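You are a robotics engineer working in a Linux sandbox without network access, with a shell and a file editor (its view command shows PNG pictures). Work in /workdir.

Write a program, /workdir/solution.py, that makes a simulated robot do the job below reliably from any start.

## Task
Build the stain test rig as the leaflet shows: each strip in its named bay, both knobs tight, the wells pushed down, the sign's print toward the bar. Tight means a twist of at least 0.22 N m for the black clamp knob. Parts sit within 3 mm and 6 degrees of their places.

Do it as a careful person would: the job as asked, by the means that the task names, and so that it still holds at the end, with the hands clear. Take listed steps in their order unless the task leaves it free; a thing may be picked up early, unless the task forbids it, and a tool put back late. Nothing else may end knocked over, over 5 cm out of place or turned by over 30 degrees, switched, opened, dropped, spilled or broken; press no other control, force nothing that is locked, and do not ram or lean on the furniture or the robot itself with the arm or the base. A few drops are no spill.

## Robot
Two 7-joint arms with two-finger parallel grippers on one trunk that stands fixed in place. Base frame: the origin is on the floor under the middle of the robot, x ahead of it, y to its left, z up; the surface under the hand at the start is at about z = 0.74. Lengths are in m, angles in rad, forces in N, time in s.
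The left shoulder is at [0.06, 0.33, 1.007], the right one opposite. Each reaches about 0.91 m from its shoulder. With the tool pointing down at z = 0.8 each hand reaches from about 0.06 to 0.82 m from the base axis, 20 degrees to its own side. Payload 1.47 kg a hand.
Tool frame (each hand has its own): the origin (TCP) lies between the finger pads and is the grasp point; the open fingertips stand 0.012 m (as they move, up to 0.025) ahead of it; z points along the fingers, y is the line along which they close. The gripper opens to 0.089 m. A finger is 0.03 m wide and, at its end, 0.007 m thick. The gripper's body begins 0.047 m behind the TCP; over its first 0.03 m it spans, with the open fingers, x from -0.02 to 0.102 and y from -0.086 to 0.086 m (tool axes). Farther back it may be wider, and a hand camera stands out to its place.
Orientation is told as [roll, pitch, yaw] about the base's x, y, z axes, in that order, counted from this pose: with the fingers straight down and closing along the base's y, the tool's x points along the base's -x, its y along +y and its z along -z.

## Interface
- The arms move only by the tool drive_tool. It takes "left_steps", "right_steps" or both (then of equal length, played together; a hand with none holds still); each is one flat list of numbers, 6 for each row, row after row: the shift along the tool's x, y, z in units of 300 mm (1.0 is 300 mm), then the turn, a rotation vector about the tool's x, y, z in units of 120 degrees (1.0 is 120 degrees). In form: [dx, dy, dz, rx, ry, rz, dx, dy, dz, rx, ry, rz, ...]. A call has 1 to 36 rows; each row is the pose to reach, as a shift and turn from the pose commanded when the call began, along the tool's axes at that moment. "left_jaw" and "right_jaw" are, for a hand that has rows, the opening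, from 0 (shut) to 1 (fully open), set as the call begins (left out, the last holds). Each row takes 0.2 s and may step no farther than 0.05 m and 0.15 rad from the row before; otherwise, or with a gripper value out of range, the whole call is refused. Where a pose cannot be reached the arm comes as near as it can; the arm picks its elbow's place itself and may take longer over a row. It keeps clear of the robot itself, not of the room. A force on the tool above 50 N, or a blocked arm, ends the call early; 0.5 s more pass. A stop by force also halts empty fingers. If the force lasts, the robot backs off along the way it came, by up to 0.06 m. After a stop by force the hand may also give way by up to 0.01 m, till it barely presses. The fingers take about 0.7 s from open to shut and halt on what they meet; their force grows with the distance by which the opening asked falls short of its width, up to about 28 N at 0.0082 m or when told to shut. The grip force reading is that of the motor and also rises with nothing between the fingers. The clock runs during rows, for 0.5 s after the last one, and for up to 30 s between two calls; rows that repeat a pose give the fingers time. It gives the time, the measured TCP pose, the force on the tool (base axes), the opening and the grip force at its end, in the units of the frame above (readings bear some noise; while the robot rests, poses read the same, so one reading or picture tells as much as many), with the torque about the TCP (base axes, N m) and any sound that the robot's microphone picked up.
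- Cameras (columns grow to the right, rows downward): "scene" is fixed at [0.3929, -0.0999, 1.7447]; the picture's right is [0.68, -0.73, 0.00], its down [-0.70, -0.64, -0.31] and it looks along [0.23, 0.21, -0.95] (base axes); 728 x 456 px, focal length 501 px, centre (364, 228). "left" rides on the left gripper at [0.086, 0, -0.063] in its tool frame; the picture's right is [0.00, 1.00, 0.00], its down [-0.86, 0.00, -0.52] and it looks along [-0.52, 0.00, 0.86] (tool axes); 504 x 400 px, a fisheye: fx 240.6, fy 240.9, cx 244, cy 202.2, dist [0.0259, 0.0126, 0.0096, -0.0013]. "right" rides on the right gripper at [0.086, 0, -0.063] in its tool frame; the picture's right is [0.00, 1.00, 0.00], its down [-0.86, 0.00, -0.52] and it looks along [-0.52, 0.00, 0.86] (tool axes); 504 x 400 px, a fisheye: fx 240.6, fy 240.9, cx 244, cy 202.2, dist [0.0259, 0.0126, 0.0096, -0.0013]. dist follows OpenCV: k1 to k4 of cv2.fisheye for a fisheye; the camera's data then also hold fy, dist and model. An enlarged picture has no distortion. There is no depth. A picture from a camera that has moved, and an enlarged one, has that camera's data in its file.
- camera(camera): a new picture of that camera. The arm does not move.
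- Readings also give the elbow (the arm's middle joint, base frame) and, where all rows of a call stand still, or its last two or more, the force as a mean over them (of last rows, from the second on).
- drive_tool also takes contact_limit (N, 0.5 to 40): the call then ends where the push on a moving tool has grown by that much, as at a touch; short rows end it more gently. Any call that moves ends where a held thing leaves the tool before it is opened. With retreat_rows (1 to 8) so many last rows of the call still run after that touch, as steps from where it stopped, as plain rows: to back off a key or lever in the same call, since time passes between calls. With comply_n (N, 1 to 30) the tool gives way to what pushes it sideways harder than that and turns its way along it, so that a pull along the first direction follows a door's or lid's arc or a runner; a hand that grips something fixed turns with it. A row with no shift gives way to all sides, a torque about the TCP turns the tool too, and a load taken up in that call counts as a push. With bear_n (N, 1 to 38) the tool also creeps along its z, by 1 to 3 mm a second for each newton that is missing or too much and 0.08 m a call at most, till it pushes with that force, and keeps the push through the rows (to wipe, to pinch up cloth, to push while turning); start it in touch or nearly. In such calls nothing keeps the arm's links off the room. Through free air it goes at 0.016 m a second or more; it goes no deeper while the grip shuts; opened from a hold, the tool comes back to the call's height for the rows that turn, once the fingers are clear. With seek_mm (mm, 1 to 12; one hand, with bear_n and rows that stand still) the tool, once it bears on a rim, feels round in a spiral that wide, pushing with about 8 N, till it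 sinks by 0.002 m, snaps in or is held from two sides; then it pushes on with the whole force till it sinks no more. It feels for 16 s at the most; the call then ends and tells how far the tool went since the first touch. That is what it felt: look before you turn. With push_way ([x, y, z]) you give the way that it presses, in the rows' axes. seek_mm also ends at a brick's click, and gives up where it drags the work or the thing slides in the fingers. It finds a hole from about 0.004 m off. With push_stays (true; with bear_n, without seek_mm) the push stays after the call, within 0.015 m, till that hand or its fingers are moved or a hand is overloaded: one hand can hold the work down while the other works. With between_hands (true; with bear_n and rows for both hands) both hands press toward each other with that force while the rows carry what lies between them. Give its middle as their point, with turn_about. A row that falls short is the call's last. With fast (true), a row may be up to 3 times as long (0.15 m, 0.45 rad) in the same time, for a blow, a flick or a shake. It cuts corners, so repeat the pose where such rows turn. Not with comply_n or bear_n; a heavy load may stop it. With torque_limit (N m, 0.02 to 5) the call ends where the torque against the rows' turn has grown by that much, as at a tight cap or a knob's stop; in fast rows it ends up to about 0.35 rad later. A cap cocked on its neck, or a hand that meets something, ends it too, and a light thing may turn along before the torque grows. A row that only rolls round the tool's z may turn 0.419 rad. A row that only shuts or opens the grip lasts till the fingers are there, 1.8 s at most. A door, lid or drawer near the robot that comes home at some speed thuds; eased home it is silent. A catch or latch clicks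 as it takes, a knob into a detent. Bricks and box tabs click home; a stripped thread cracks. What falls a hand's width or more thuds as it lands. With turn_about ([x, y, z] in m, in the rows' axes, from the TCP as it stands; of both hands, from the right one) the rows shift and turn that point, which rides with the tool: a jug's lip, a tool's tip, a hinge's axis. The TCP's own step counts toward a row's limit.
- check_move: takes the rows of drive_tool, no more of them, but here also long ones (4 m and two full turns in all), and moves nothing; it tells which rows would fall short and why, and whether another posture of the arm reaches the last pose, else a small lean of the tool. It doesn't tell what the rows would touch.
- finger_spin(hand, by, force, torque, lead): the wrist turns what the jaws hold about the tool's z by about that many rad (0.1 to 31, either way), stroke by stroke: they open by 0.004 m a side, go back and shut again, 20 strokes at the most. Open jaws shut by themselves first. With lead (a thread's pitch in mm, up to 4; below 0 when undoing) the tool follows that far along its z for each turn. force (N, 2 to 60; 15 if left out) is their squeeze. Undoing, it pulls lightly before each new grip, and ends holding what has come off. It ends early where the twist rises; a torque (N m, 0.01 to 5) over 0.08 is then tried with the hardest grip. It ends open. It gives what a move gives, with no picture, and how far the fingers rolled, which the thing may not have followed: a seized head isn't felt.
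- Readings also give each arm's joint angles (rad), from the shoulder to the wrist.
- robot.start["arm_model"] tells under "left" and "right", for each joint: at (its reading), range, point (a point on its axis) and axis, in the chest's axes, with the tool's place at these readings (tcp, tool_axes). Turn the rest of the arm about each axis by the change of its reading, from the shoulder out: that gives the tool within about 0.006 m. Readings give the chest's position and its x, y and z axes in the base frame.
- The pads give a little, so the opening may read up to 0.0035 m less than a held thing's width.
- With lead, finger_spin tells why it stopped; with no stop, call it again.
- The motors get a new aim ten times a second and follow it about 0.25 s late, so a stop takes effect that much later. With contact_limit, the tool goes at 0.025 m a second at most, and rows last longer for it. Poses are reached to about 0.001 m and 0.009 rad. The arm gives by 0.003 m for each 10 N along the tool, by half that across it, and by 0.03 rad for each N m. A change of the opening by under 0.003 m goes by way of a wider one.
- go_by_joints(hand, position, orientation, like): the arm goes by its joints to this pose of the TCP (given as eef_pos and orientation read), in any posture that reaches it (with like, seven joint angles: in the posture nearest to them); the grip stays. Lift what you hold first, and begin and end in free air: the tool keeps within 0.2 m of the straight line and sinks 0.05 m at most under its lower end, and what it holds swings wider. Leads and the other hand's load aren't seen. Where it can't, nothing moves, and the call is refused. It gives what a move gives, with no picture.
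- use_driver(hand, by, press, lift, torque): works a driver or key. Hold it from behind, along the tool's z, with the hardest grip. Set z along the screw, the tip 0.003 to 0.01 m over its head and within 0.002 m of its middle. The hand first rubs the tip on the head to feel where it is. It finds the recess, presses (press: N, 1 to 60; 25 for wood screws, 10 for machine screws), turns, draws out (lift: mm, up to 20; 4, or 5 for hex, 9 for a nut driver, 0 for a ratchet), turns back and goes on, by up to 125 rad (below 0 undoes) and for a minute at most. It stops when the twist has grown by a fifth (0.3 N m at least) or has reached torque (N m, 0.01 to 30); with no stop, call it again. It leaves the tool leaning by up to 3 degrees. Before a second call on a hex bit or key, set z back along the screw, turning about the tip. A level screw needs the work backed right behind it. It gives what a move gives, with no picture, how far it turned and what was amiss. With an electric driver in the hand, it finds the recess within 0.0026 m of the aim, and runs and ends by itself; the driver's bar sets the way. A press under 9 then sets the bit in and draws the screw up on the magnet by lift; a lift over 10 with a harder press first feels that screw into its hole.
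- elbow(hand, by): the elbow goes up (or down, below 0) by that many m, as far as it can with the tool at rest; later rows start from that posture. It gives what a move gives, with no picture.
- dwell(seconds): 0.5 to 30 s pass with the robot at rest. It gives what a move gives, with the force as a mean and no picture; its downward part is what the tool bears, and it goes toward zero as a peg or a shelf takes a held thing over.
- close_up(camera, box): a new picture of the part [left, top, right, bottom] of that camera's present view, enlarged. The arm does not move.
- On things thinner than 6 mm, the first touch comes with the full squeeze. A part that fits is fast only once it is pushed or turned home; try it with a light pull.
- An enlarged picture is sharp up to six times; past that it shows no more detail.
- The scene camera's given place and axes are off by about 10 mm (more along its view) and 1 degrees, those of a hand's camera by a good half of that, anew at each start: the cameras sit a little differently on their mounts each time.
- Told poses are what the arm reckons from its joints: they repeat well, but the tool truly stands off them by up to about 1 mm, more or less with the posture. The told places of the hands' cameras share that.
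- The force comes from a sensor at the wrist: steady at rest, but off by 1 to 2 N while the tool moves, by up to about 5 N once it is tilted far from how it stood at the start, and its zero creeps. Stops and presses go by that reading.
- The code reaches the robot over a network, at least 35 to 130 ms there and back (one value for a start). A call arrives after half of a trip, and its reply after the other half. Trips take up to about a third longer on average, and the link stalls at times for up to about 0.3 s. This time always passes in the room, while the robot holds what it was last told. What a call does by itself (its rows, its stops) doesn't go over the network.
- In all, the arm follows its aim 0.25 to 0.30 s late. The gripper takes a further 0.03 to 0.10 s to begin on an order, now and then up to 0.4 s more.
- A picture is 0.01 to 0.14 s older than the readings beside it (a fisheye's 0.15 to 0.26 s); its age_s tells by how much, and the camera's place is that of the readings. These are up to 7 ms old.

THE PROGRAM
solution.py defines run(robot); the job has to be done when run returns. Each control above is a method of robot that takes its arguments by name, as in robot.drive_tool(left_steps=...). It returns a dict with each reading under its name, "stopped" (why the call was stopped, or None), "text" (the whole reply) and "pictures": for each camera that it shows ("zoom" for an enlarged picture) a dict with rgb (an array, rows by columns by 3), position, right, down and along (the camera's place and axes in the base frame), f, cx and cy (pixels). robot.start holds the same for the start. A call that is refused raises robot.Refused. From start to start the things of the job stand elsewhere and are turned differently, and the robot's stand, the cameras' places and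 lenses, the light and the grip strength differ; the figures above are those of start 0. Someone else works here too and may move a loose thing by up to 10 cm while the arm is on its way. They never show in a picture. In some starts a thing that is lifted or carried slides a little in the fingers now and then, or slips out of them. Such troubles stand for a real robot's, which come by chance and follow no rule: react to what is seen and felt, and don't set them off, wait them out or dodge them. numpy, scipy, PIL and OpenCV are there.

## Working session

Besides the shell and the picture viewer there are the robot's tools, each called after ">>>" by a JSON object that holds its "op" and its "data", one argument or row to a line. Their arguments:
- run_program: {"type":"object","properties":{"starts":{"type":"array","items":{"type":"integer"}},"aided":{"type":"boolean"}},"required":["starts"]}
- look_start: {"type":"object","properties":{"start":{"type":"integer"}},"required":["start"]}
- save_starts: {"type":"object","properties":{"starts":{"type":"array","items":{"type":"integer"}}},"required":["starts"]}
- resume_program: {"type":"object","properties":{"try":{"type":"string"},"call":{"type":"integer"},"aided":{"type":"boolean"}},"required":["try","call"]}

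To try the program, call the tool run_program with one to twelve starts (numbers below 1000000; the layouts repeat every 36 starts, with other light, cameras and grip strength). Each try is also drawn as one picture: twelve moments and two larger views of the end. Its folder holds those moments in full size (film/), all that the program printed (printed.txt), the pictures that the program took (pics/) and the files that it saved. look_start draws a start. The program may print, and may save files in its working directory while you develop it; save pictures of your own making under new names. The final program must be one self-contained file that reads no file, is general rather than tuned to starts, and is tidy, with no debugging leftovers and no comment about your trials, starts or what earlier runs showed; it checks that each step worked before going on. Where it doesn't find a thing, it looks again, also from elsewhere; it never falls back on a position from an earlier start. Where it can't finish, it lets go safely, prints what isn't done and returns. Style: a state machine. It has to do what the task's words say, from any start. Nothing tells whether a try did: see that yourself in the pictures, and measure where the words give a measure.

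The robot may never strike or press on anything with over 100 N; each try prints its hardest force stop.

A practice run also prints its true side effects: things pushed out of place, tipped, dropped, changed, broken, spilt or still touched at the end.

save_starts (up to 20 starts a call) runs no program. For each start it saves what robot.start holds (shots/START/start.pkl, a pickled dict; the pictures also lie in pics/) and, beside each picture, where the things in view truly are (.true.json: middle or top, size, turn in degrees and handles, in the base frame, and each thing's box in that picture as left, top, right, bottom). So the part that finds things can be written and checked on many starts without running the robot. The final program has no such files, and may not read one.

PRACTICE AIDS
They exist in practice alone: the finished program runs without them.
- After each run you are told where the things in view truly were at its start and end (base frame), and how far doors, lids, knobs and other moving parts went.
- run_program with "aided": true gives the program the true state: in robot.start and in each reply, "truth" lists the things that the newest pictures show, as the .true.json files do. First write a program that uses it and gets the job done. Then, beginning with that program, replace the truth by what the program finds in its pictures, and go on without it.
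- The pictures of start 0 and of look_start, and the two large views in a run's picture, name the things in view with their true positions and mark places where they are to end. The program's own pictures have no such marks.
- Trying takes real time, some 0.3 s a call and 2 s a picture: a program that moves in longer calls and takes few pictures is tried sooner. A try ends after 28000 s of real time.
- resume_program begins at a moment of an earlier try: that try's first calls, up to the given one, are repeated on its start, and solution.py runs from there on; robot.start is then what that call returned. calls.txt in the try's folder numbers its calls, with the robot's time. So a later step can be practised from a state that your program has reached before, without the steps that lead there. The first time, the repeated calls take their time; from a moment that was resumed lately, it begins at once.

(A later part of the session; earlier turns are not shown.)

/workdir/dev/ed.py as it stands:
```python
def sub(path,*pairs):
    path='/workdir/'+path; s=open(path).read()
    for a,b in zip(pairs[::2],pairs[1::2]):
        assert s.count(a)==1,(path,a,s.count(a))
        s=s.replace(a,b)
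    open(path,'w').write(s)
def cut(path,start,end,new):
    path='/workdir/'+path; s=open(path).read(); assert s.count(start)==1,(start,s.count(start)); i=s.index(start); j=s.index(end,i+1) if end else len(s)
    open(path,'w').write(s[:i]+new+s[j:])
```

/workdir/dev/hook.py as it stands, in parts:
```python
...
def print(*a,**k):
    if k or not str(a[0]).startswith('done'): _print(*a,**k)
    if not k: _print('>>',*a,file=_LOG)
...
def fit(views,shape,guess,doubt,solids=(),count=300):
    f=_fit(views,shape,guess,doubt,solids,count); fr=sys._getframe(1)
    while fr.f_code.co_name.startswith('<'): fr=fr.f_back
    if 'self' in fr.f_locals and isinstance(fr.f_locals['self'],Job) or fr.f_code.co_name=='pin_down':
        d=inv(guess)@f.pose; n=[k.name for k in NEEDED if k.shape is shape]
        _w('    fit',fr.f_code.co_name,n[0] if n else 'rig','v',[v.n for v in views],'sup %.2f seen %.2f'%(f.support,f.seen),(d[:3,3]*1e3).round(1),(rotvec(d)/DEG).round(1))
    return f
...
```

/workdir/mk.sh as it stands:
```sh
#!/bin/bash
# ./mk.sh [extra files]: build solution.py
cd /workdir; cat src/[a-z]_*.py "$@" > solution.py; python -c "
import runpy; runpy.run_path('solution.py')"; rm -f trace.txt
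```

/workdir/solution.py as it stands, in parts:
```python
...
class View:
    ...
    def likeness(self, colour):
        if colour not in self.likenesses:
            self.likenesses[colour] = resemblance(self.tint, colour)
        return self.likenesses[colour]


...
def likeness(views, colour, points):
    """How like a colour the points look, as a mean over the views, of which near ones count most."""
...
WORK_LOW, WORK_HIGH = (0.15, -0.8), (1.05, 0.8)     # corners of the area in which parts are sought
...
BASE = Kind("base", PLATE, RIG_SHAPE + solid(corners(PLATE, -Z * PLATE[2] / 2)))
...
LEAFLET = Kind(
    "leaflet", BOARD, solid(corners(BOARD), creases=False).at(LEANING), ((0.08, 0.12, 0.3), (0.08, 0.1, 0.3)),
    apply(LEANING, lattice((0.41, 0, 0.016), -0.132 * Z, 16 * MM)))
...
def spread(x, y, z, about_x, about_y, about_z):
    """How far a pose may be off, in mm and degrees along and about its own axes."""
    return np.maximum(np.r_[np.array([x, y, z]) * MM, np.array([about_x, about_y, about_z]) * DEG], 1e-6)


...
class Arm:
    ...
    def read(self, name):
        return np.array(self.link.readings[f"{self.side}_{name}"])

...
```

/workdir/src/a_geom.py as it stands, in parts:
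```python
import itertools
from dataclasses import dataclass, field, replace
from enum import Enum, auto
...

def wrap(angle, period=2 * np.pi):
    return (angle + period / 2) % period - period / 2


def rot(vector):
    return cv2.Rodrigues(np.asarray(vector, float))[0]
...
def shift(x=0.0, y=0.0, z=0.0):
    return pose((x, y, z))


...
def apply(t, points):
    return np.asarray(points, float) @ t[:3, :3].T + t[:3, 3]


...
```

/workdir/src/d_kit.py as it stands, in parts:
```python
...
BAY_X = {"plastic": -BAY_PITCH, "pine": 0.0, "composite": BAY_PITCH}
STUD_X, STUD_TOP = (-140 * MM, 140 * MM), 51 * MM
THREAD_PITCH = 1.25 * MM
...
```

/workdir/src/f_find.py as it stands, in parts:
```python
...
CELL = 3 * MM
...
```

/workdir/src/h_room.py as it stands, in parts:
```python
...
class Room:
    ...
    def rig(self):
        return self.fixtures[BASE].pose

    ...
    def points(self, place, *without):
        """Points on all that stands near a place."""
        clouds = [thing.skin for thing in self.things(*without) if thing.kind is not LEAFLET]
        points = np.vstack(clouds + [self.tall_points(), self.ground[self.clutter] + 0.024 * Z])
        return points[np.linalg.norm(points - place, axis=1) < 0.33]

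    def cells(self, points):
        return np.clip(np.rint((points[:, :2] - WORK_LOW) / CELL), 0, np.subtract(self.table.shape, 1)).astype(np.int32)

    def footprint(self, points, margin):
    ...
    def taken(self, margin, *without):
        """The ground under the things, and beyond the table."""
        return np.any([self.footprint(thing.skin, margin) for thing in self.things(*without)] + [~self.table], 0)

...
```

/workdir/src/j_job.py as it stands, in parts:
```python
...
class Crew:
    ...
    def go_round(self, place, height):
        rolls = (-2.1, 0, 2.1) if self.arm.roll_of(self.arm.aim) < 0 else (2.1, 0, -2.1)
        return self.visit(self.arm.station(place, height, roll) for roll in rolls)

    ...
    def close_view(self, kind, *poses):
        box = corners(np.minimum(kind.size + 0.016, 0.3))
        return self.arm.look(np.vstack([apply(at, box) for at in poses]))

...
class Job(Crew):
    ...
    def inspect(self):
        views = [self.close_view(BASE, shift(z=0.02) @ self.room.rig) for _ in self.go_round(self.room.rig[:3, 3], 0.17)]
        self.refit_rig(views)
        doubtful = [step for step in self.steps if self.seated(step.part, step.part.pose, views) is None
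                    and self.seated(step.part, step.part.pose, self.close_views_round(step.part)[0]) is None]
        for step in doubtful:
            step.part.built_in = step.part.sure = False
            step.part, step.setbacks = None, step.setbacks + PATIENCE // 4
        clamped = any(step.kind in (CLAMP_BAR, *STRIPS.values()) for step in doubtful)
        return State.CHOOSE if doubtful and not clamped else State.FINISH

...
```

```bash
cd /workdir && cat src/e_fit.py src/f_find.py src/f_gfall.py; awk 'length>118 {print FILENAME": "FNR": "length}' src/*.py; python -m pyflakes --version
```

```text
# ------------------------------------------------------------------ fitting shapes to pictures

class Trace:
    """How strong an edge the picture shows at each offset across a shape's projected outline."""

    def __init__(self, view, shape, at, reach, solids=(), count=300):
        points, ways, outward, tones = shape.outline(apply(inv(at), view.eye), count)
        seen = view.shows(apply(at, points), shape.at(at).solids + list(solids))
        self.view, self.points = view, points[seen]
        if not seen.any():
            return
        self.pixels = view.project(apply(at, self.points))
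        along = unit(view.project(apply(at, self.points + 1e-4 * ways[seen])) - self.pixels)
        out = view.project(apply(at, self.points + 1e-4 * outward[seen])) - self.pixels
        across = along[:, ::-1] * (1, -1)
        self.across = across * np.where((out * across).sum(1) < 0, -1, 1)[:, None]
        beside = apply(at, self.points) + 1e-4 * view.pose[:3, 0]
        self.scale = np.median(np.linalg.norm(view.project(beside) - self.pixels, axis=1)) / 1e-4
        self.reach = float(np.clip(np.ceil(reach * self.scale), 3, 70))
        self.offsets = np.arange(-self.reach - 2, self.reach + 2.1, 0.5)
        grid = (self.pixels[:, None, None] + self.offsets[:, None, None] * self.across[:, None, None]
                + np.arange(-2, 3)[:, None] * along[:, None, None])
        colours = view.colours(grid.reshape(len(grid), -1, 2)).reshape(*grid.shape[:3], 3).mean(2)
        slope = 2 * ndimage.gaussian_filter1d(colours, 1.8, axis=1, order=1, mode="nearest")
        size = np.linalg.norm(slope, axis=2)
        toned = np.maximum(np.einsum("ndk,nk->nd", slope, tones[seen]), 0)
        self.strength = np.where(tones[seen].any(1)[:, None], toned, size)

    def moved(self, at):
        """How far the outline's points move across it when the shape stands at that pose."""
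        return ((self.view.project(apply(at, self.points)) - self.pixels) * self.across).sum(1)

    def peaks(self):
        s = self.strength
        return (s * (s >= np.roll(s, 1, 1)) * (s > np.roll(s, -1, 1))
                * (np.abs(self.offsets) <= self.reach))

    def match(self):
        """The offset of the best edge near each point, and how far to trust it."""
        peaks = self.peaks()
        best = np.argmax(peaks * np.exp(-(self.offsets / self.reach) ** 2), 1)
        best, rows = np.clip(best, 1, len(self.offsets) - 2), np.arange(len(best))
        before, top, after = (self.strength[rows, best + k] for k in (-1, 0, 1))
        fine = np.clip(0.25 * (before - after) / np.minimum(before - 2 * top + after, -1e-6), -1, 1)
        return self.offsets[best] + fine, np.clip((peaks[rows, best] - 1.5) / 4, 0, 1)

    def votes(self, at, steps, blur):
        """For each small change of pose, how much edge the outline would lie on."""
        rates = np.column_stack([self.moved(at @ twist(d)) for d in 1e-4 * np.eye(6)]) / 1e-4
        peaks = self.peaks() ** 2
        worth = ndimage.gaussian_filter1d(peaks / (peaks + 25), max(2.0, 2 * blur * self.scale), 1)
        index = np.rint(2 * (steps @ rates.T - self.offsets[0])).astype(int)
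        return worth[np.arange(len(worth)), np.clip(index, 0, worth.shape[1] - 1)].sum(1)


@dataclass
class Fit:
    """A fitted pose, the share of the seen outline that lies on edges, and the share seen."""
    pose: np.ndarray
    support: float = 0.0
    seen: float = 0.0


def best_of(fits):
    return max(fits, key=lambda found: found.support)


def spread(x, y, z, about_x, about_y, about_z):
    """How far a pose may be off, in mm and degrees along and about its own axes."""
    return np.maximum(np.r_[np.array([x, y, z]) * MM, np.array([about_x, about_y, about_z]) * DEG], 1e-6)


def traces_of(views, shape, at, reach, solids, count):
    traces = [Trace(view, shape, at, reach, solids, count) for view in views]
    return [t for t in traces if len(t.points) >= 8]


def settle(traces, pose_of, start):
    """The parameters, in units of their spread, that lay the traced outlines on their edges."""
    found, trust = (np.concatenate(a) for a in zip(*(t.match() for t in traces)))
    slack = np.concatenate([np.full(len(t.points), max(0.7, t.reach / 5)) for t in traces])

    def misses(values):
        at = pose_of(values)
        return np.concatenate([t.moved(at) for t in traces]) - found

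    values = np.array(start, float)
    base = misses(values)
    rates = np.column_stack([misses(values + d) - base for d in 1e-3 * np.eye(len(values))]) / 1e-3
    for _ in range(10):
        miss = misses(values)
        weights = 0.5 * trust / (1 + (miss / slack) ** 2) ** 2 / slack ** 2
        values -= np.linalg.solve((rates.T * weights) @ rates + np.eye(len(values)),
                                  rates.T @ (weights * miss) + values)
    allowed = np.concatenate([np.full(len(t.points), max(1.0, 0.5 * MM * t.scale)) for t in traces])
    return values, float(np.mean((np.abs(misses(values)) < allowed) & (trust > 0.15)))


def fit(views, shape, guess, doubt, solids=(), count=300):
    """Find the pose near `guess`, within about twice `doubt`, at which the pictures show the shape."""
    extent = np.abs(shape.edges[:, :2]).max((0, 1))
    levers = np.array([max(np.delete(extent, k)) for k in range(3)])
    reach = 2.5 * np.hypot(doubt[:3].max(), (doubt[3:] * levers).max())
    traces = traces_of(views, shape, guess, reach, solids, min(count, 400))
    if not traces:
        return Fit(guess)
    values, dice = np.zeros(6), np.random.default_rng(0)
    for width in (1.0, 0.4, 0.15):
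        tries = values + np.vstack([np.zeros(6), dice.normal(0, width, (1500, 6))])
        votes = sum(t.votes(guess, tries * doubt, reach * width / 14) for t in traces)
        values = tries[np.argmax(votes * (1 - 0.004 * (tries ** 2).sum(1)))]
    for near in (max(reach / 5, 1.2 * MM), 1.2 * MM, 0.7 * MM):
        traces = traces_of(views, shape, guess @ twist(values * doubt), near, solids, count)
        if not traces:
            return Fit(guess)
        values, support = settle(traces, lambda v: guess @ twist(v * doubt), values)
    return Fit(guess @ twist(values * doubt), support, max(len(t.points) for t in traces) / count)


def sight_rig(view, guess, shape=RIG_SHAPE):
    """The rig as a camera sees it that is not yet calibrated."""
    starts = (pose(view.pose[:3, 2] * depth) @ guess for depth in (-9 * MM, 0, 9 * MM))
    rough = best_of(fit([view], shape, start, spread(6, 6, 3, 0.3, 0.3, 1.5)) for start in starts)
    return fit([view], shape, rough.pose, spread(1.5, 1.5, 3, 0.7, 0.7, 0.7), count=600)


def fit_mount(views, rig):
    """Calibrate the views' camera on the rig, seen with the hand turned several ways."""
    mount, on_table = views[0].mount, spread(10, 10, 0.05, 0.2, 0.2, 2)
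    on_hand = spread(6, 6, 6, 0.7, 0.7, 0.7)

    def pose_of(values):
        mount.fix = twist(values[6:] * on_hand)
        return rig @ twist(values[:6] * on_table)

    marks, sightings = corners(PLATE * (0.6, 0.7, 0)), []
    for view in views:
        found = sight_rig(view, rig)
        if found.support <= 0.6:
            found = find_rig([view], Shape())
        if found.support > 0.6:
            sightings.append((view, apply(inv(view.pose) @ found.pose, marks)))
    if len(sightings) < 3:
        return Fit(rig)

    def misses(values):
        at = pose_of(values)
        gaps = [(apply(view.pose, seen) - apply(at, marks)).ravel() for view, seen in sightings]
        return np.r_[np.concatenate(gaps) / MM, values]

    values = least_squares(misses, np.zeros(12), loss="soft_l1").x
    for near in (1.5 * MM, 0.8 * MM):
        traces = traces_of(views, RIG_SHAPE, pose_of(values), near, (), 600)
        values, support = settle(traces, pose_of, values)
    return Fit(pose_of(values), support, 1.0)


# ------------------------------------------------------------------ finding things

CELL = 3 * MM


def nearest(views, place, count):
    """The views that show a place from closest by."""
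    showing = [view for view in views if view.shows(np.array([place]))[0]]
    return sorted(showing, key=lambda view: np.linalg.norm(view.eye - place))[:count]


def find_rig(views, built_in):
    """The rig, by the pattern of its dark fences and slot."""
    step, best = 2.5 * MM, Fit(pose())
    ground = flat_grid(WORK_LOW, WORK_HIGH, step, TABLE_Z + PLATE[2] + 3 * MM)
    window = flat_grid((-0.125, -0.125), (0.126, 0.126), step, 2 * MM)
    drawn = cv2.GaussianBlur(hidden(100 * Z, window, RIG_SHAPE.solids).astype(np.float32), (0, 0), 1.2)
    drawn -= cv2.GaussianBlur(drawn, (0, 0), 5)
    middle = (len(drawn) - 1) / 2
    for view in views:
        light = tints(view.colours(view.project(ground)))[..., 2]
        dark = np.minimum(cv2.morphologyEx(light, cv2.MORPH_BLACKHAT, np.ones((11, 11))), 0.8)
        matches = []
        for yaw in range(0, 360, 4):
            turned = cv2.warpAffine(drawn, cv2.getRotationMatrix2D((middle, middle), yaw, 1), drawn.shape)
            _, score, _, (j, i) = cv2.minMaxLoc(cv2.filter2D(dark, -1, turned))
            matches.append((score, *ground[i, j, :2], TABLE_Z + PLATE[2], yaw * DEG))
        guess = level(*max(matches)[1:])
        for start in (guess, guess @ level(0, 2 * ROW_Y, 0, np.pi)):
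            best = max(best, sight_rig(view, start, RIG_SHAPE + built_in), key=lambda f: f.support * min(f.seen, 0.7))
    return best


def likely_places(views, kind, ground, allowed, count):
    """Places on the ground above which a patch of the kind's colour and size stands out."""
    marks = np.vstack([apply(spin @ kind.laid_out, kind.marks) for spin in spins(48)])
    edges = (np.arange(-14, 16) - 0.5) * CELL
    patch = np.histogram2d(marks[:, 0], marks[:, 1], (edges, edges))[0]
    like = likeness(views, kind.colour, ground + Z * marks[:, 2].mean())
    width = np.median(kind.size) / CELL
    blob = (cv2.filter2D(like, -1, patch / patch.sum()) - ndimage.gaussian_filter(like, width)) * allowed
    peaks = (blob == ndimage.maximum_filter(blob, int(1.5 * width))) & (blob > 0.04)
    return ground[peaks][np.argsort(-blob[peaks])[:count]]


def cover(views, kind, start, places, turns):
    """The pose near `start`, spread so along and about the room's axes, that lies most on its colour."""
    dice, scale = np.random.default_rng(0), np.r_[places, turns]
    best = np.zeros((1, 6))
    for width, count in ((1.0, 900), (0.3, 300), (0.12, 300), (0.04, 200)):
        tries = np.vstack([best, best[dice.integers(len(best), size=count)]
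                           + dice.normal(0, width, (count, 6)) * scale])
        axes = Rotation.from_euler("xyz", tries[:, 3:]).as_matrix() @ start[:3, :3]
        points = kind.marks @ axes.transpose(0, 2, 1) + (start[:3, 3] + tries[:, :3])[:, None]
        order = np.argsort(-likeness(views, kind.colour, points).mean(1))
        best = tries[order[:8]]
        scale[5] = min(scale[5], 0.6)
    return pose(start[:3, 3] + best[0, :3], axes[order[0]])


def resting_doubt(at, across, up, tip, yaw):
    """The spread of a pose of which one axis stands upright."""
    upright = np.abs(at[2, :3]) == np.abs(at[2, :3]).max()
    return spread(*np.where(upright, up, across), *np.where(upright, yaw, tip))


def merit(views, kind, found):
    """How well a fitted pose agrees with the pictures' edges and colours, from 0 to 1."""
    around = found.pose[:3, 3] + ring(kind.size.max() / 2 + 0.025)
    contrast = (likeness(views, kind.colour, apply(found.pose, kind.marks)).mean()
                - np.quantile(likeness(views, kind.colour, around), 0.4))
    return found.support * np.clip(contrast / 0.6, 0, 1) * min(1.0, found.seen / 0.4)


def right_way_round(views, kind, at, solids):
    """Of the poses with this outline, the one that has its badge where the pictures show it.

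    Where they do not tell, it is the one that is upright, or else the given one.
    """
    def evidence(t):
        total = 0.002 * t[2, 2] + 0.001 * t[:3, 0] @ at[:3, 0]
        hiding, pairs = solids + kind.shape.at(t).solids, apply(t, [kind.badge.points, kind.badge.beside])
        for view in views:
            seen = view.shows(pairs, hiding).all(0)
            if seen.mean() > 0.14:
                pixels = view.project(pairs[:, seen])
                on, off = tints(view.colours(pixels))
                contrast = np.maximum((on - off) @ kind.badge.tone, 0).mean()
                area = np.sqrt(abs(np.linalg.det(np.cov(pixels.reshape(-1, 2).T))))
                total += (min(contrast, 1.0) - 0.2) * area * seen.mean()
        return total

    if kind.badge is None or evidence(at) > 0.5:
        return at
    return max((at @ t for t in kind.badge.lookalikes), key=evidence)


def identify(views, kind, place, solids):
    """The best pose of a part of this kind that is laid out on the place, with its merit for support."""
    views, reach = nearest(views, place + 0.02 * Z, 3), kind.size.max() / 4
    if not views:
        return Fit(pose(place))
    guess = cover(views, kind, pose(place) @ kind.laid_out, (reach, reach, 0), (0, 0, 3))
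    doubts = (resting_doubt(guess, across, 0.7, 0.5, 0.3 / kind.size.max()) for across in (3, 7))
    fits = (fit(views, kind.shape, guess, doubt, solids, 160) for doubt in doubts)
    return best_of(Fit(found.pose, merit(views, kind, found)) for found in fits)


def find_leaflet(views):
    starts = (level(x, y, TABLE_Z, -np.pi / 2) for x in (0.79, 0.85) for y in (-0.2, 0, 0.2))
    guesses = (cover(views, LEAFLET, start, (0.015, 0.08, 0), (0, 0, 0.08)) for start in starts)
    return max((fit(views, LEAFLET.shape, guess, spread(8, 6, 1, 0.5, 0.1, 2)) for guess in guesses),
               key=lambda found: found.support * likeness(views, LEAFLET.colour, apply(found.pose, LEAFLET.marks)).mean())


def find_wall(views):
    """Where the table ends on the left."""
    ground = flat_grid((0.35, 0.3), (0.8, 1.0), CELL, TABLE_Z)
    table = np.quantile(likeness(views, ((0, 0, 0), (0.15, 0.2, 1.0)), ground), 0.8, axis=0)
    return ground[0, np.argmax(np.r_[table[:-1], 0] < 0.5), 1]


# ------------------------------------------------------------------ finding a fallen part
# It may lie any way round and lean on anything, so poses are tried by the thousand against
# those edges in the pictures that the known things do not account for.

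SECTORS = 8


def sector(ways):
    """Which of the sectors of a half turn a direction in a picture lies in."""
    return np.rint(np.arctan2(ways[..., 1], ways[..., 0]) / np.pi * SECTORS).astype(int) % SECTORS


def sector_distances(size, pixels, ways):
    """For each sector and pixel, the distance to the nearest of these pixels that runs about that way."""
    maps = np.ones((SECTORS, size[1], size[0]), np.uint8)
    column, row = np.clip(np.rint(pixels).astype(int), 0, size - 1).T
    for slew in (-0.1, 0.1):
        maps[sector(ways + slew * ways[:, ::-1] * (1, -1)), row, column] = 0
    return np.array([cv2.distanceTransform(one, cv2.DIST_L2, 3) for one in maps]).clip(0, 100)


def picture_edges(view):
    """The pixels on edges, and the edges' directions."""
    smooth = cv2.GaussianBlur(np.sqrt(view.rgb.astype(np.float32)), (0, 0), 1.0)
    dx, dy = cv2.Sobel(smooth, -1, 1, 0), cv2.Sobel(smooth, -1, 0, 1)
    xx, yy, xy = (dx * dx).sum(-1), (dy * dy).sum(-1), (dx * dy).sum(-1)
    angle, size = np.arctan2(2 * xy, xx - yy) / 2, np.sqrt(xx + yy)
    size = np.minimum(100 * size / max(np.quantile(size[view.clear > 0], 0.3), 0.25), 30000)
    edges = cv2.Canny((size * np.cos(angle)).astype(np.int16), (size * np.sin(angle)).astype(np.int16),
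                      300, 600, L2gradient=True)
    row, column = np.nonzero(edges * view.clear)
    return np.column_stack([column, row]), np.column_stack([-np.sin(angle[row, column]), np.cos(angle[row, column])])


class Strays:
    """The edges of a fisheye picture that the known shape leaves unexplained."""

    def __init__(self, view, known):
        points, ways = known.outline(view.eye, 8000)[:2]
        seen = view.shows(points, known.solids)
        pixels = view.project(points[seen])
        explained = sector_distances(view.size, pixels, view.project((points + MM * ways)[seen]) - pixels)
        pixels, ways = picture_edges(view)
        stray = explained[sector(ways), pixels[:, 1], pixels[:, 0]] > 1.5
        self.view, self.distances = view, sector_distances(view.size, pixels[stray], ways[stray])

    def crowding(self, points, radius):
        """How much stray edge, running in more than one direction, lies within a radius of the points."""
        sigma = 0.7 * radius * self.view.focal[0] / (self.view.eye[2] - TABLE_Z)
        shares = np.array([cv2.GaussianBlur((d < 1.5).astype(np.float32), (0, 0), sigma) for d in self.distances])
        shares = shares + np.roll(shares, 1, 0)
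        crowd = np.minimum(np.sqrt(shares * np.roll(shares, SECTORS // 2, 0)).max(0) * sigma, 1)
        column, row = np.clip(np.rint(self.view.project(points)).astype(int), 0, self.view.size - 1).T
        return np.where(self.view.clear[row, column], crowd[row, column], 0.5)

    def agreement(self, outlines, axes, places, slack):
        """For each pose, the share of the outline that lies on stray edges and the share in sight."""
        ways, pairs = outlines
        to_camera = inv(self.view.pose).astype(np.float32)
        facing = np.argmax(np.einsum("nk,nkj->nj", self.view.eye - places, axes).astype(np.float32) @ ways.T, 1)
        middles = apply(to_camera, places).astype(np.float32)
        local = pairs[facing] @ (to_camera[:3, :3] @ axes.astype(np.float32)).transpose(0, 2, 1) + middles[:, None]
        pixels, ahead = np.split(self.view.lens(local), 2, axis=1)
        column, row = np.moveaxis(np.clip(np.rint(pixels).astype(int), 0, self.view.size - 1), -1, 0)
        allowed = 0.7 + slack * self.view.focal[0] / np.linalg.norm(middles, axis=1, keepdims=True)
        near = np.maximum(1 - self.distances[sector(ahead - pixels), row, column] / (2 * allowed), 0)
        seen = self.view.clear[row, column]
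        return (near * seen).mean(1), seen.mean(1)


@cache
def outlines_of(kind, count=30):
    """Directions all round a part and, as seen from each, points on its outline followed by points just beside."""
    ways, pairs = unit(np.random.default_rng(0).normal(size=(400, 3))), []
    for way in ways:
        points, along = kind.shape.outline(0.25 * way, 4 * count)[:2]
        seen = np.flatnonzero(~hidden(0.25 * way, points, kind.shape.solids))
        seen = seen[np.linspace(0, len(seen), count, endpoint=False).astype(int)]
        pairs.append(np.vstack([points[seen], points[seen] + MM * along[seen]]))
    return ways.astype(np.float32), np.array(pairs, np.float32)


def distinct(kind, axes, places, scores, count, step):
    """Indices of the best poses, of which no two are nearly alike."""
    order = np.argsort(-scores)[:30 * count]
    extents = np.einsum("nik,k,njk->nij", axes[order], kind.size, axes[order])[:, [0, 0, 0, 1, 2], [0, 1, 2, 2, 2]]
    keys = np.rint(np.column_stack([places[order] / step, 3 * extents / np.ptp(kind.size)]))
    return order[np.sort(np.unique(keys, axis=0, return_index=True)[1])[:count]]


def fallen_poses(views, kind, known, floor, count):
    """The likeliest poses of a part that rests somewhere on the floor, which is given by its points."""
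    dice, outlines = np.random.default_rng(0), outlines_of(kind)
    strays = [Strays(view, known) for view in views]
    colour, radius = kind.any_side_colour, np.median(kind.size) / 2
    body = 0.85 * kind.skin[dice.permutation(len(kind.skin))[:14]]

    def scores(axes, places, slack):
        near, seen = np.sum([stray.agreement(outlines, axes, places, slack) for stray in strays], 0)
        like = likeness(views, colour, body @ axes.transpose(0, 2, 1) + places[:, None]).mean(1)
        sunk = np.clip((TABLE_Z - places[:, 2] - (axes[:, 2] @ body.T).min(1)) / (6 * MM), 0, 1)
        return near / (seen + 0.7) * (0.2 + np.minimum(like, 0.45 + 0.2 * like)) * (1 - sunk)

    places = floor[dice.integers(len(floor), size=200000)]
    places[:, 2] += kind.size.min() / 2 + dice.gumbel(0, 0.4 * radius, len(places))
    crowding = np.prod([stray.crowding(places, radius) for stray in strays], 0) ** (4 / len(strays))
    coloured = likeness(views, colour, places[:, None] + ring(0.7 * radius, count=4)).mean(1)
    chance = crowding * (0.01 + np.minimum(coloured, 0.6) ** 2) + 1e-12
    places = places[dice.choice(len(places), 90000, p=chance / chance.sum())]
    rests = np.array([rest[:3, :3] for rest in kind.rests])[dice.integers(len(kind.rests), size=len(places))]
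    tips = dice.laplace(0, min(0.2, 0.025 / kind.size.max()), places.shape) * (1, 1, 0)
    tips[:, 2] = dice.uniform(-np.pi, np.pi, len(places))
    axes = Rotation.from_euler("xyz", tips).as_matrix() @ rests
    found = np.concatenate([scores(a, p, 5 * MM) for a, p in zip(np.split(axes, 30), np.split(places, 30))])
    for kept, slack in ((500, 4), (300, 3), (150, 2), (80, 1.5), (40, 1), (20, 1)):
        best = distinct(kind, axes, places, found, kept, 8 * MM)
        axes, places = axes[best], places[best]
        for _ in range(3):
            changes = dice.normal(0, 0.6 * slack * MM, (len(best), 5000 // kept, 6))
            changes[:, 0] = 0
            turns = Rotation.from_rotvec(changes[..., 3:].reshape(-1, 3) / kind.levers).as_matrix()
            axes = np.repeat(axes, changes.shape[1], 0) @ turns
            places = (places[:, None] + changes[..., :3]).reshape(-1, 3)
            found = scores(axes, places, slack * MM)
            winners = found.reshape(len(best), -1).argmax(1) + changes.shape[1] * np.arange(len(best))
            axes, places, found = axes[winners], places[winners], found[winners]
    return [pose(places[i], axes[i]) for i in distinct(kind, axes, places, found, count, 8 * MM)]


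def free_doubt(kind, distance):
    """The spread of a pose at which any point of the part may be off by that much."""
    return np.r_[np.full(3, distance), distance / kind.levers]


def pin_down(views, kind, guess, solids):
    """The best fit of a part near the guess, the right way round, in close views from several sides."""
    found = best_of(fit(views, kind.shape, guess, free_doubt(kind, doubt), solids, 400) for doubt in (MM, 3 * MM))
    turned = right_way_round(views, kind, found.pose, solids)
    return fit(views, kind.shape, turned, free_doubt(kind, MM), solids, 400)


def has_colour(views, kind, at):
    """Whether a thing looks more like this kind than like any other of its shape."""
    points = apply(at, 0.85 * kind.skin)
    rivals = [other for other in NEEDED if other.size is kind.size]
    return max(rivals, key=lambda other: likeness(views, other.colour, points).mean()) is kind


def find_fallen(views, kind, known, floor, guesses=()):
    """Fits of a part on the floor, or near one of the guesses, the best first."""
    fits = []
    for guess in fallen_poses(views, kind, known, floor, 8) + list(guesses):
        guess = right_way_round(views, kind, guess, known.solids)
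        found = fit(views, kind.shape, guess, free_doubt(kind, 1.5 * MM), known.solids, 200)
        like = likeness(views, kind.any_side_colour, apply(found.pose, 0.85 * kind.skin)).mean()
        found.support *= min(1.0, like / 0.35) * min(1.0, found.seen / 0.5)
        fits.append(found)
    return sorted(fits, key=lambda found: -found.support)


src/f_find.py: 113: 122
src/h_room.py: 61: 120
src/i_plan.py: 197: 119
src/j_job.py: 492: 121
python3.13: No module named pyflakes
```

```bash
cd /workdir && cat > /tmp/e2.py <<'EOF'
import sys; sys.path.insert(0,'dev')
from ed import *
sub('src/a_geom.py','import itertools\n','''"""Builds the stain test rig: three strips, the clamp bar, two knobs, three wells and the sign, in that order.

Things are found by fitting their known shapes to the hand cameras' pictures. Each part is measured in the
fingers together with its place, lowered in by touch, and looked at once more before the next one is taken.
A part that has moved, slipped or fallen is sought anew. The state machine, `Job`, is at the end of the file.
"""
import itertools
''','''def wrap(angle, period=2 * np.pi):
    return (angle + period / 2) % period - period / 2


''','')
sub('src/f_find.py','''    return max((fit(views, LEAFLET.shape, guess, spread(8, 6, 1, 0.5, 0.1, 2)) for guess in guesses),
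               key=lambda found: found.support * likeness(views, LEAFLET.colour, apply(found.pose, LEAFLET.marks)).mean())
''','''    fits = (fit(views, LEAFLET.shape, guess, spread(8, 6, 1, 0.5, 0.1, 2)) for guess in guesses)
    return max(fits, key=lambda f: f.support * likeness(views, LEAFLET.colour, apply(f.pose, LEAFLET.marks)).mean())
''')
sub('src/j_job.py','''        views = [self.close_view(BASE, shift(z=0.02) @ self.room.rig) for _ in self.go_round(self.room.rig[:3, 3], 0.17)]
''','''        rig = self.room.rig
        views = [self.close_view(BASE, shift(z=0.02) @ rig) for _ in self.go_round(rig[:3, 3], 0.17)]
''')
sub('src/h_room.py','''        return np.clip(np.rint((points[:, :2] - WORK_LOW) / CELL), 0, np.subtract(self.table.shape, 1)).astype(np.int32)
''','''        last = np.subtract(self.table.shape, 1)
        return np.clip(np.rint((points[:, :2] - WORK_LOW) / CELL), 0, last).astype(np.int32)
''')
EOF
grep -n "wrap(" src/*.py | grep -v def; python /tmp/e2.py && ./mk.sh && python - <<'EOF'
import ast,re,collections
s=open('/workdir/solution.py').read(); t=ast.parse(s)
names=set()
for n in ast.walk(t):
    if isinstance(n,(ast.FunctionDef,ast.ClassDef)): names.add(n.name)
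    if isinstance(n,ast.Name) and isinstance(n.ctx,ast.Store): names.add(n.id)
    if isinstance(n,ast.alias): names.add(n.asname or n.name)
    if isinstance(n,ast.Attribute) and isinstance(n.ctx,ast.Store): names.add(n.attr)
print([n for n in names if len(re.findall(r'\b%s\b'%n,s))<2])
EOF
./mk.sh dev/hook.py
```

```text
['finish', 'hand_over', 'approach', 'set_down', 'grasp', 'seat', 'carry', 'tighten', 'check', '__add__', 'STUD_TOP', 'survey', 'examine', 'choose', 'inspect']
```

```bash
cd /workdir && sed -i 's/^STUD_X, STUD_TOP = (-140 \* MM, 140 \* MM), 51 \* MM/STUD_X = (-140 * MM, 140 * MM)/' src/d_kit.py && grep -n STUD_ src/*.py && ./mk.sh dev/hook.py && cat dev/sum.py; df -h /workdir | tail -1
```

```text
src/d_kit.py:19:STUD_X = (-140 * MM, 140 * MM)
src/d_kit.py:35:            + together(stud.at(shift(x, ROW_Y)) for x in STUD_X))
src/d_kit.py:39:    holes = [(x, 15.5 * MM) for x in BAY_X.values()] + [(x, 4.7 * MM) for x in STUD_X]
src/j_job.py:125:               for n, x in enumerate(STUD_X, 1)]
import sys,glob,re,collections
for p in sorted((p for a in sys.argv[1:] for p in glob.glob(f'/workdir/runs/{a}*')),key=lambda p:(p[:18],int(p.split('start')[1]))):
    try: L=open(p+'/trace.txt').read().split('\n')
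    except FileNotFoundError: continue
    o=[];n=0;sp=[];ex=''
    for l in L:
        if l.startswith('SEAT'): n+=1
        if l.startswith('SEARCH'): ex+='s'
        if l.startswith('SURVEY'): ex+='V'
        if 'MISTAKEN' in l: ex+='m'
        if l.startswith('    plan'): ex+=l.split()[1][0].upper()+('y' if 'relay' in l else 'p' if 'pinch' in l else '')
        if 'finger_spin' in l and l.startswith('    call'): m=re.search(r' (-?[\d.]+) \[',l); sp.append('%.1f%s'%(float(m[1]),'*' if 'twist' in l else ''))
        if l.startswith('>> done'):
            o.append(l.split()[2][:2]+':'+ex+str(n)+('(%.0f '%sum(float(s.strip('*')) for s in sp[:-2])+' '.join(sp[-2:])+')' if sp else '')); n=0; sp=[]; ex=''
    print(p.split('/')[-1],*o,ex)
/dev/vda        252G  5.7G   76G   8% /
```

>>> {"op": "run_program", "data": {
  "starts": [35,39,36,37,38,47,48,49,50,51,52,53]
}}

```text
start 35: the program ran to its end; ended at 719 s after 459 calls; force stops 0; side effects: none; picture: runs/026_start35/film.png
truly, at the start (base frame, m): test rig base middle [0.459, -0.051, 0.773], turned 11.0 degrees; plastic test strip middle [0.574, 0.17, 0.752], turned -95.0 degrees; pine test strip middle [0.703, 0.257, 0.752], turned 96.0 degrees; composite test strip middle [0.445, 0.136, 0.752], turned -59.0 degrees; red clamp bar middle [0.752, 0.035, 0.757], turned -89.0 degrees; white stain well middle [0.679, -0.233, 0.758], turned 57.0 degrees; white stain well middle [0.666, -0.292, 0.758], turned 32.0 degrees; white stain well middle [0.793, -0.292, 0.758], turned 36.0 degrees; yellow test sign middle [0.578, 0.285, 0.782], turned -119.0 degrees; black clamp knob middle [0.603, -0.268, 0.751], turned 117.0 degrees; black clamp knob middle [0.483, -0.232, 0.751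], turned 110.0 degrees; cream compass point middle [0.556, -0.639, 0.75], turned -82.0 degrees; orange compass point middle [0.551, -0.56, 0.75], turned 86.0 degrees; east letter tile middle [0.543, -0.48, 0.75], turned -170.0 degrees; pine card stand middle [0.577, 0.286, 0.752], turned -119.0 degrees; south letter tile middle [0.633, -0.48, 0.75], turned 5.0 degrees
truly, at the end (base frame, m): test rig base middle [0.459, -0.051, 0.773], turned 11.0 degrees; plastic test strip middle [0.386, -0.07, 0.767], turned -169.0 degrees; pine test strip middle [0.46, -0.056, 0.767], turned 11.0 degrees; composite test strip middle [0.535, -0.042, 0.767], turned -169.0 degrees; red clamp bar middle [0.457, -0.007, 0.782], turned -169.0 degrees; white stain well middle [0.679, -0.233, 0.758], turned 57.0 degrees; white stain well middle [0.666, -0.292, 0.758], turned 32.0 degrees; white stain well middle [0.793, -0.292, 0.758], turned 36.0 degrees; yellow test sign middle [0.578, 0.285, 0.782], turned -119.0 degrees; black clamp knob middle [0.603, -0.268, 0.751], turned 117.0 degrees; black clamp knob middle [0.483, -0.232, 0.751], turned 110.0 degrees; east letter tile middle [0.543, -0.48, 0.75], turned -170.0 degrees; pine card stand middle [0.577, 0.286, 0.752], turned -119.0 degrees; orange compass point middle [0.551, -0.56, 0.75], turned 86.0 degrees; cream compass point middle [0.556, -0.639, 0.75], turned -82.0 degrees; south letter tile middle [0.633, -0.48, 0.75], turned 5.0 degrees
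pine strip in its bay, grasp: the fingers closed to 0 mm
clamp bar on the studs, carry: stopped (left hand): the held thing left the tool; the commanded pose is now the measured one
clamp bar on the studs, carry: stopped (left hand): the held thing left the tool; the commanded pose is now the measured one
clamp bar on the studs, carry: the rig is not where it was
clamp bar on the studs, carry: the rig is not where it was
clamp bar on the studs, carry: the rig is not where it was
clamp bar on the studs, carry: the rig is not where it was
clamp bar on the studs, carry: stopped (left hand): the held thing left the tool; the commanded pose is now the measured one
clamp bar on the studs, choose: no grip on the clamp bar is within reach
clamp bar on the studs, choose: no grip on the clamp bar is within reach
clamp bar on the studs, choose: no grip on the clamp bar is within reach
Not done: clamp bar on the studs; knob 1 tight; knob 2 tight; well down on the plastic strip; well down on the pine strip; well down on the composite strip; sign in its slot, print toward the bar

start 39: the program ran to its end; ended at 239 s after 163 calls; force stops 0; side effects: none; picture: runs/026_start39/film.png
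truly, at the start (base frame, m): test rig base middle [0.48, -0.082, 0.773], turned 174.0 degrees; plastic test strip middle [0.517, 0.078, 0.752], turned -84.0 degrees; pine test strip middle [0.518, 0.269, 0.752], turned 111.0 degrees; composite test strip middle [0.859, 0.164, 0.752], turned 127.0 degrees; red clamp bar middle [0.718, -0.107, 0.757], turned -94.0 degrees; white stain well middle [0.536, -0.292, 0.758], turned 176.0 degrees; white stain well middle [0.671, -0.429, 0.758], turned -162.0 degrees; white stain well middle [0.572, -0.378, 0.758], turned 165.0 degrees; yellow test sign middle [0.675, 0.157, 0.782], turned -96.0 degrees; black clamp knob middle [0.44, -0.476, 0.751], turned -148.0 degrees; black clamp knob middle [0.45, -0.26, 0.751], turned -120.0 degrees
truly, at the end (base frame, m): test rig base middle [0.48, -0.082, 0.773], turned 174.0 degrees; plastic test strip middle [0.557, -0.084, 0.767], turned 175.0 degrees; pine test strip middle [0.481, -0.077, 0.767], turned -5.0 degrees; composite test strip middle [0.859, 0.164, 0.752], turned 127.0 degrees; red clamp bar middle [0.718, -0.107, 0.757], turned -94.0 degrees; white stain well middle [0.536, -0.292, 0.758], turned 176.0 degrees; white stain well middle [0.671, -0.429, 0.758], turned -162.0 degrees; white stain well middle [0.572, -0.378, 0.758], turned 165.0 degrees; yellow test sign middle [0.675, 0.157, 0.782], turned -96.0 degrees; black clamp knob middle [0.44, -0.476, 0.751], turned -148.0 degrees; black clamp knob middle [0.45, -0.26, 0.751], turned -120.0 degrees; east letter tile middle [0.543, -0.58, 0.75], turned -170.0 degrees; orange compass point middle [0.551, -0.66, 0.75], turned 86.0 degrees; south letter tile middle [0.633, -0.58, 0.75], turned 5.0 degrees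; cream compass point middle [0.556, -0.739, 0.75], turned -82.0 degrees
composite strip in its bay, choose: no grip on the composite strip is within reach
composite strip in its bay, choose: no grip on the composite strip is within reach
composite strip in its bay, choose: no grip on the composite strip is within reach
composite strip in its bay, choose: no grip on the composite strip is within reach
Not done: composite strip in its bay; clamp bar on the studs; knob 1 tight; knob 2 tight; well down on the plastic strip; well down on the pine strip; well down on the composite strip; sign in its slot, print toward the bar

start 36: the program ran to its end; ended at 1612 s after 1107 calls; force stops 0; side effects: none; picture: runs/026_start36/film.png
truly, at the start (base frame, m): test rig base middle [0.563, 0.126, 0.773], turned -80.0 degrees; plastic test strip middle [0.515, 0.453, 0.752], turned -165.0 degrees; pine test strip middle [0.593, 0.494, 0.752], turned 3.0 degrees; composite test strip middle [0.807, 0.342, 0.752], turned -103.0 degrees; red clamp bar middle [0.724, 0.108, 0.757], turned -94.0 degrees; white stain well middle [0.482, -0.247, 0.758], turned 34.0 degrees; white stain well middle [0.695, -0.11, 0.758], turned -8.0 degrees; white stain well middle [0.585, -0.117, 0.758], turned 66.0 degrees; yellow test sign middle [0.687, 0.382, 0.782], turned -80.0 degrees; black clamp knob middle [0.521, -0.182, 0.751], turned -88.0 degrees; black clamp knob middle [0.666, -0.188, 0.751], turned -144.0 degrees; pine card stand middle [0.686, 0.381, 0.752], turned -80.0 degrees; east letter tile middle [0.543, -0.38, 0.75], turned -170.0 degrees; south letter tile middle [0.633, -0.38, 0.75], turned 5.0 degrees
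truly, at the end (base frame, m): 
pine strip in its bay, grasp: the fingers met something on their way down
pine strip in its bay, carry: stopped (left hand): the held thing left the tool; the commanded pose is now the measured one
clamp bar on the studs, carry: stopped (left hand): the held thing left the tool; the commanded pose is now the measured one
clamp bar on the studs, carry: the rig is not where it was
clamp bar on the studs, carry: the rig is not where it was
clamp bar on the studs, carry: the rig is not where it was
clamp bar on the studs, carry: the rig is not where it was
clamp bar on the studs, carry: the rig is not where it was
clamp bar on the studs, carry: the rig is not where it was
clamp bar on the studs, carry: the rig is not where it was
clamp bar on the studs, carry: stopped in row 6 (left hand): the held thing left the tool; the commanded pose is now the measured one
clamp bar on the studs, carry: the rig is not where it was
clamp bar on the studs, grasp: stopped in row 8 (left hand): the held thing left the tool; the commanded pose is now the measured one
clamp bar on the studs, carry: the rig is not where it was
clamp bar on the studs, carry: stopped (left hand): the held thing left the tool; the commanded pose is now the measured one
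clamp bar on the studs, carry: the rig is not where it was
clamp bar on the studs, carry: the rig is not where it was
clamp bar on the studs, carry: the rig is not where it was
clamp bar on the studs, carry: the rig is not where it was
clamp bar on the studs, carry: the rig is not where it was
clamp bar on the studs, carry: the rig is not where it was
clamp bar on the studs, carry: the rig is not where it was
clamp bar on the studs, carry: the rig is not where it was
clamp bar on the studs, carry: the rig is not where it was
clamp bar on the studs, carry: the rig is not where it was
clamp bar on the studs, carry: the rig is not where it was
Not done: clamp bar on the studs; knob 1 tight; knob 2 tight; well down on the plastic strip; well down on the pine strip; well down on the composite strip; sign in its slot, print toward the bar

start 37: the program ran to its end; ended at 1698 s after 1137 calls; force stops 0; side effects: none; picture: runs/026_start37/film.png
truly, at the start (base frame, m): test rig base middle [0.604, 0.043, 0.773], turned -90.0 degrees; plastic test strip middle [0.415, 0.022, 0.752], turned -162.0 degrees; pine test strip middle [0.474, 0.465, 0.752], turned -80.0 degrees; composite test strip middle [0.624, 0.318, 0.752], turned -37.0 degrees; red clamp bar middle [0.731, 0.059, 0.757], turned -90.0 degrees; white stain well middle [0.621, -0.297, 0.758], turned -7.0 degrees; white stain well middle [0.671, -0.343, 0.758], turned 10.0 degrees; white stain well middle [0.559, -0.2, 0.758], turned 130.0 degrees; yellow test sign middle [0.771, 0.306, 0.782], turned -93.0 degrees; black clamp knob middle [0.343, -0.126, 0.751], turned -51.0 degrees; black clamp knob middle [0.438, -0.082, 0.751], turned -60.0 degrees; east letter tile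 middle [0.543, -0.43, 0.75], turned -170.0 degrees
truly, at the end (base frame, m): test rig base middle [0.604, 0.043, 0.773], turned -90.0 degrees; plastic test strip middle [0.598, 0.119, 0.767], turned -90.0 degrees; pine test strip middle [0.598, 0.043, 0.767], turned -90.0 degrees; composite test strip middle [0.598, -0.033, 0.767], turned -90.0 degrees; red clamp bar middle [0.456, 0.127, 0.745], turned 90.0 degrees; white stain well middle [0.621, -0.297, 0.758], turned -7.0 degrees; white stain well middle [0.671, -0.343, 0.758], turned 10.0 degrees; white stain well middle [0.559, -0.2, 0.758], turned 130.0 degrees; yellow test sign middle [0.771, 0.306, 0.782], turned -93.0 degrees; black clamp knob middle [0.343, -0.126, 0.751], turned -51.0 degrees; black clamp knob middle [0.438, -0.082, 0.751], turned -60.0 degrees; east letter tile middle [0.543, -0.43, 0.75], turned -170.0 degrees; orange compass point middle [0.551, -0.51, 0.75], turned 86.0 degrees; cream compass point middle [0.556, -0.589, 0.75], turned -82.0 degrees; south letter tile middle [0.633, -0.43, 0.75], turned 5.0 degrees
pine strip in its bay, grasp: the fingers closed to 0 mm
clamp bar on the studs, carry: the rig is not where it was
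clamp bar on the studs, carry: the rig is not where it was
clamp bar on the studs, carry: the rig is not where it was
clamp bar on the studs, carry: the rig is not where it was
clamp bar on the studs, carry: the rig is not where it was
clamp bar on the studs, carry: the rig is not where it was
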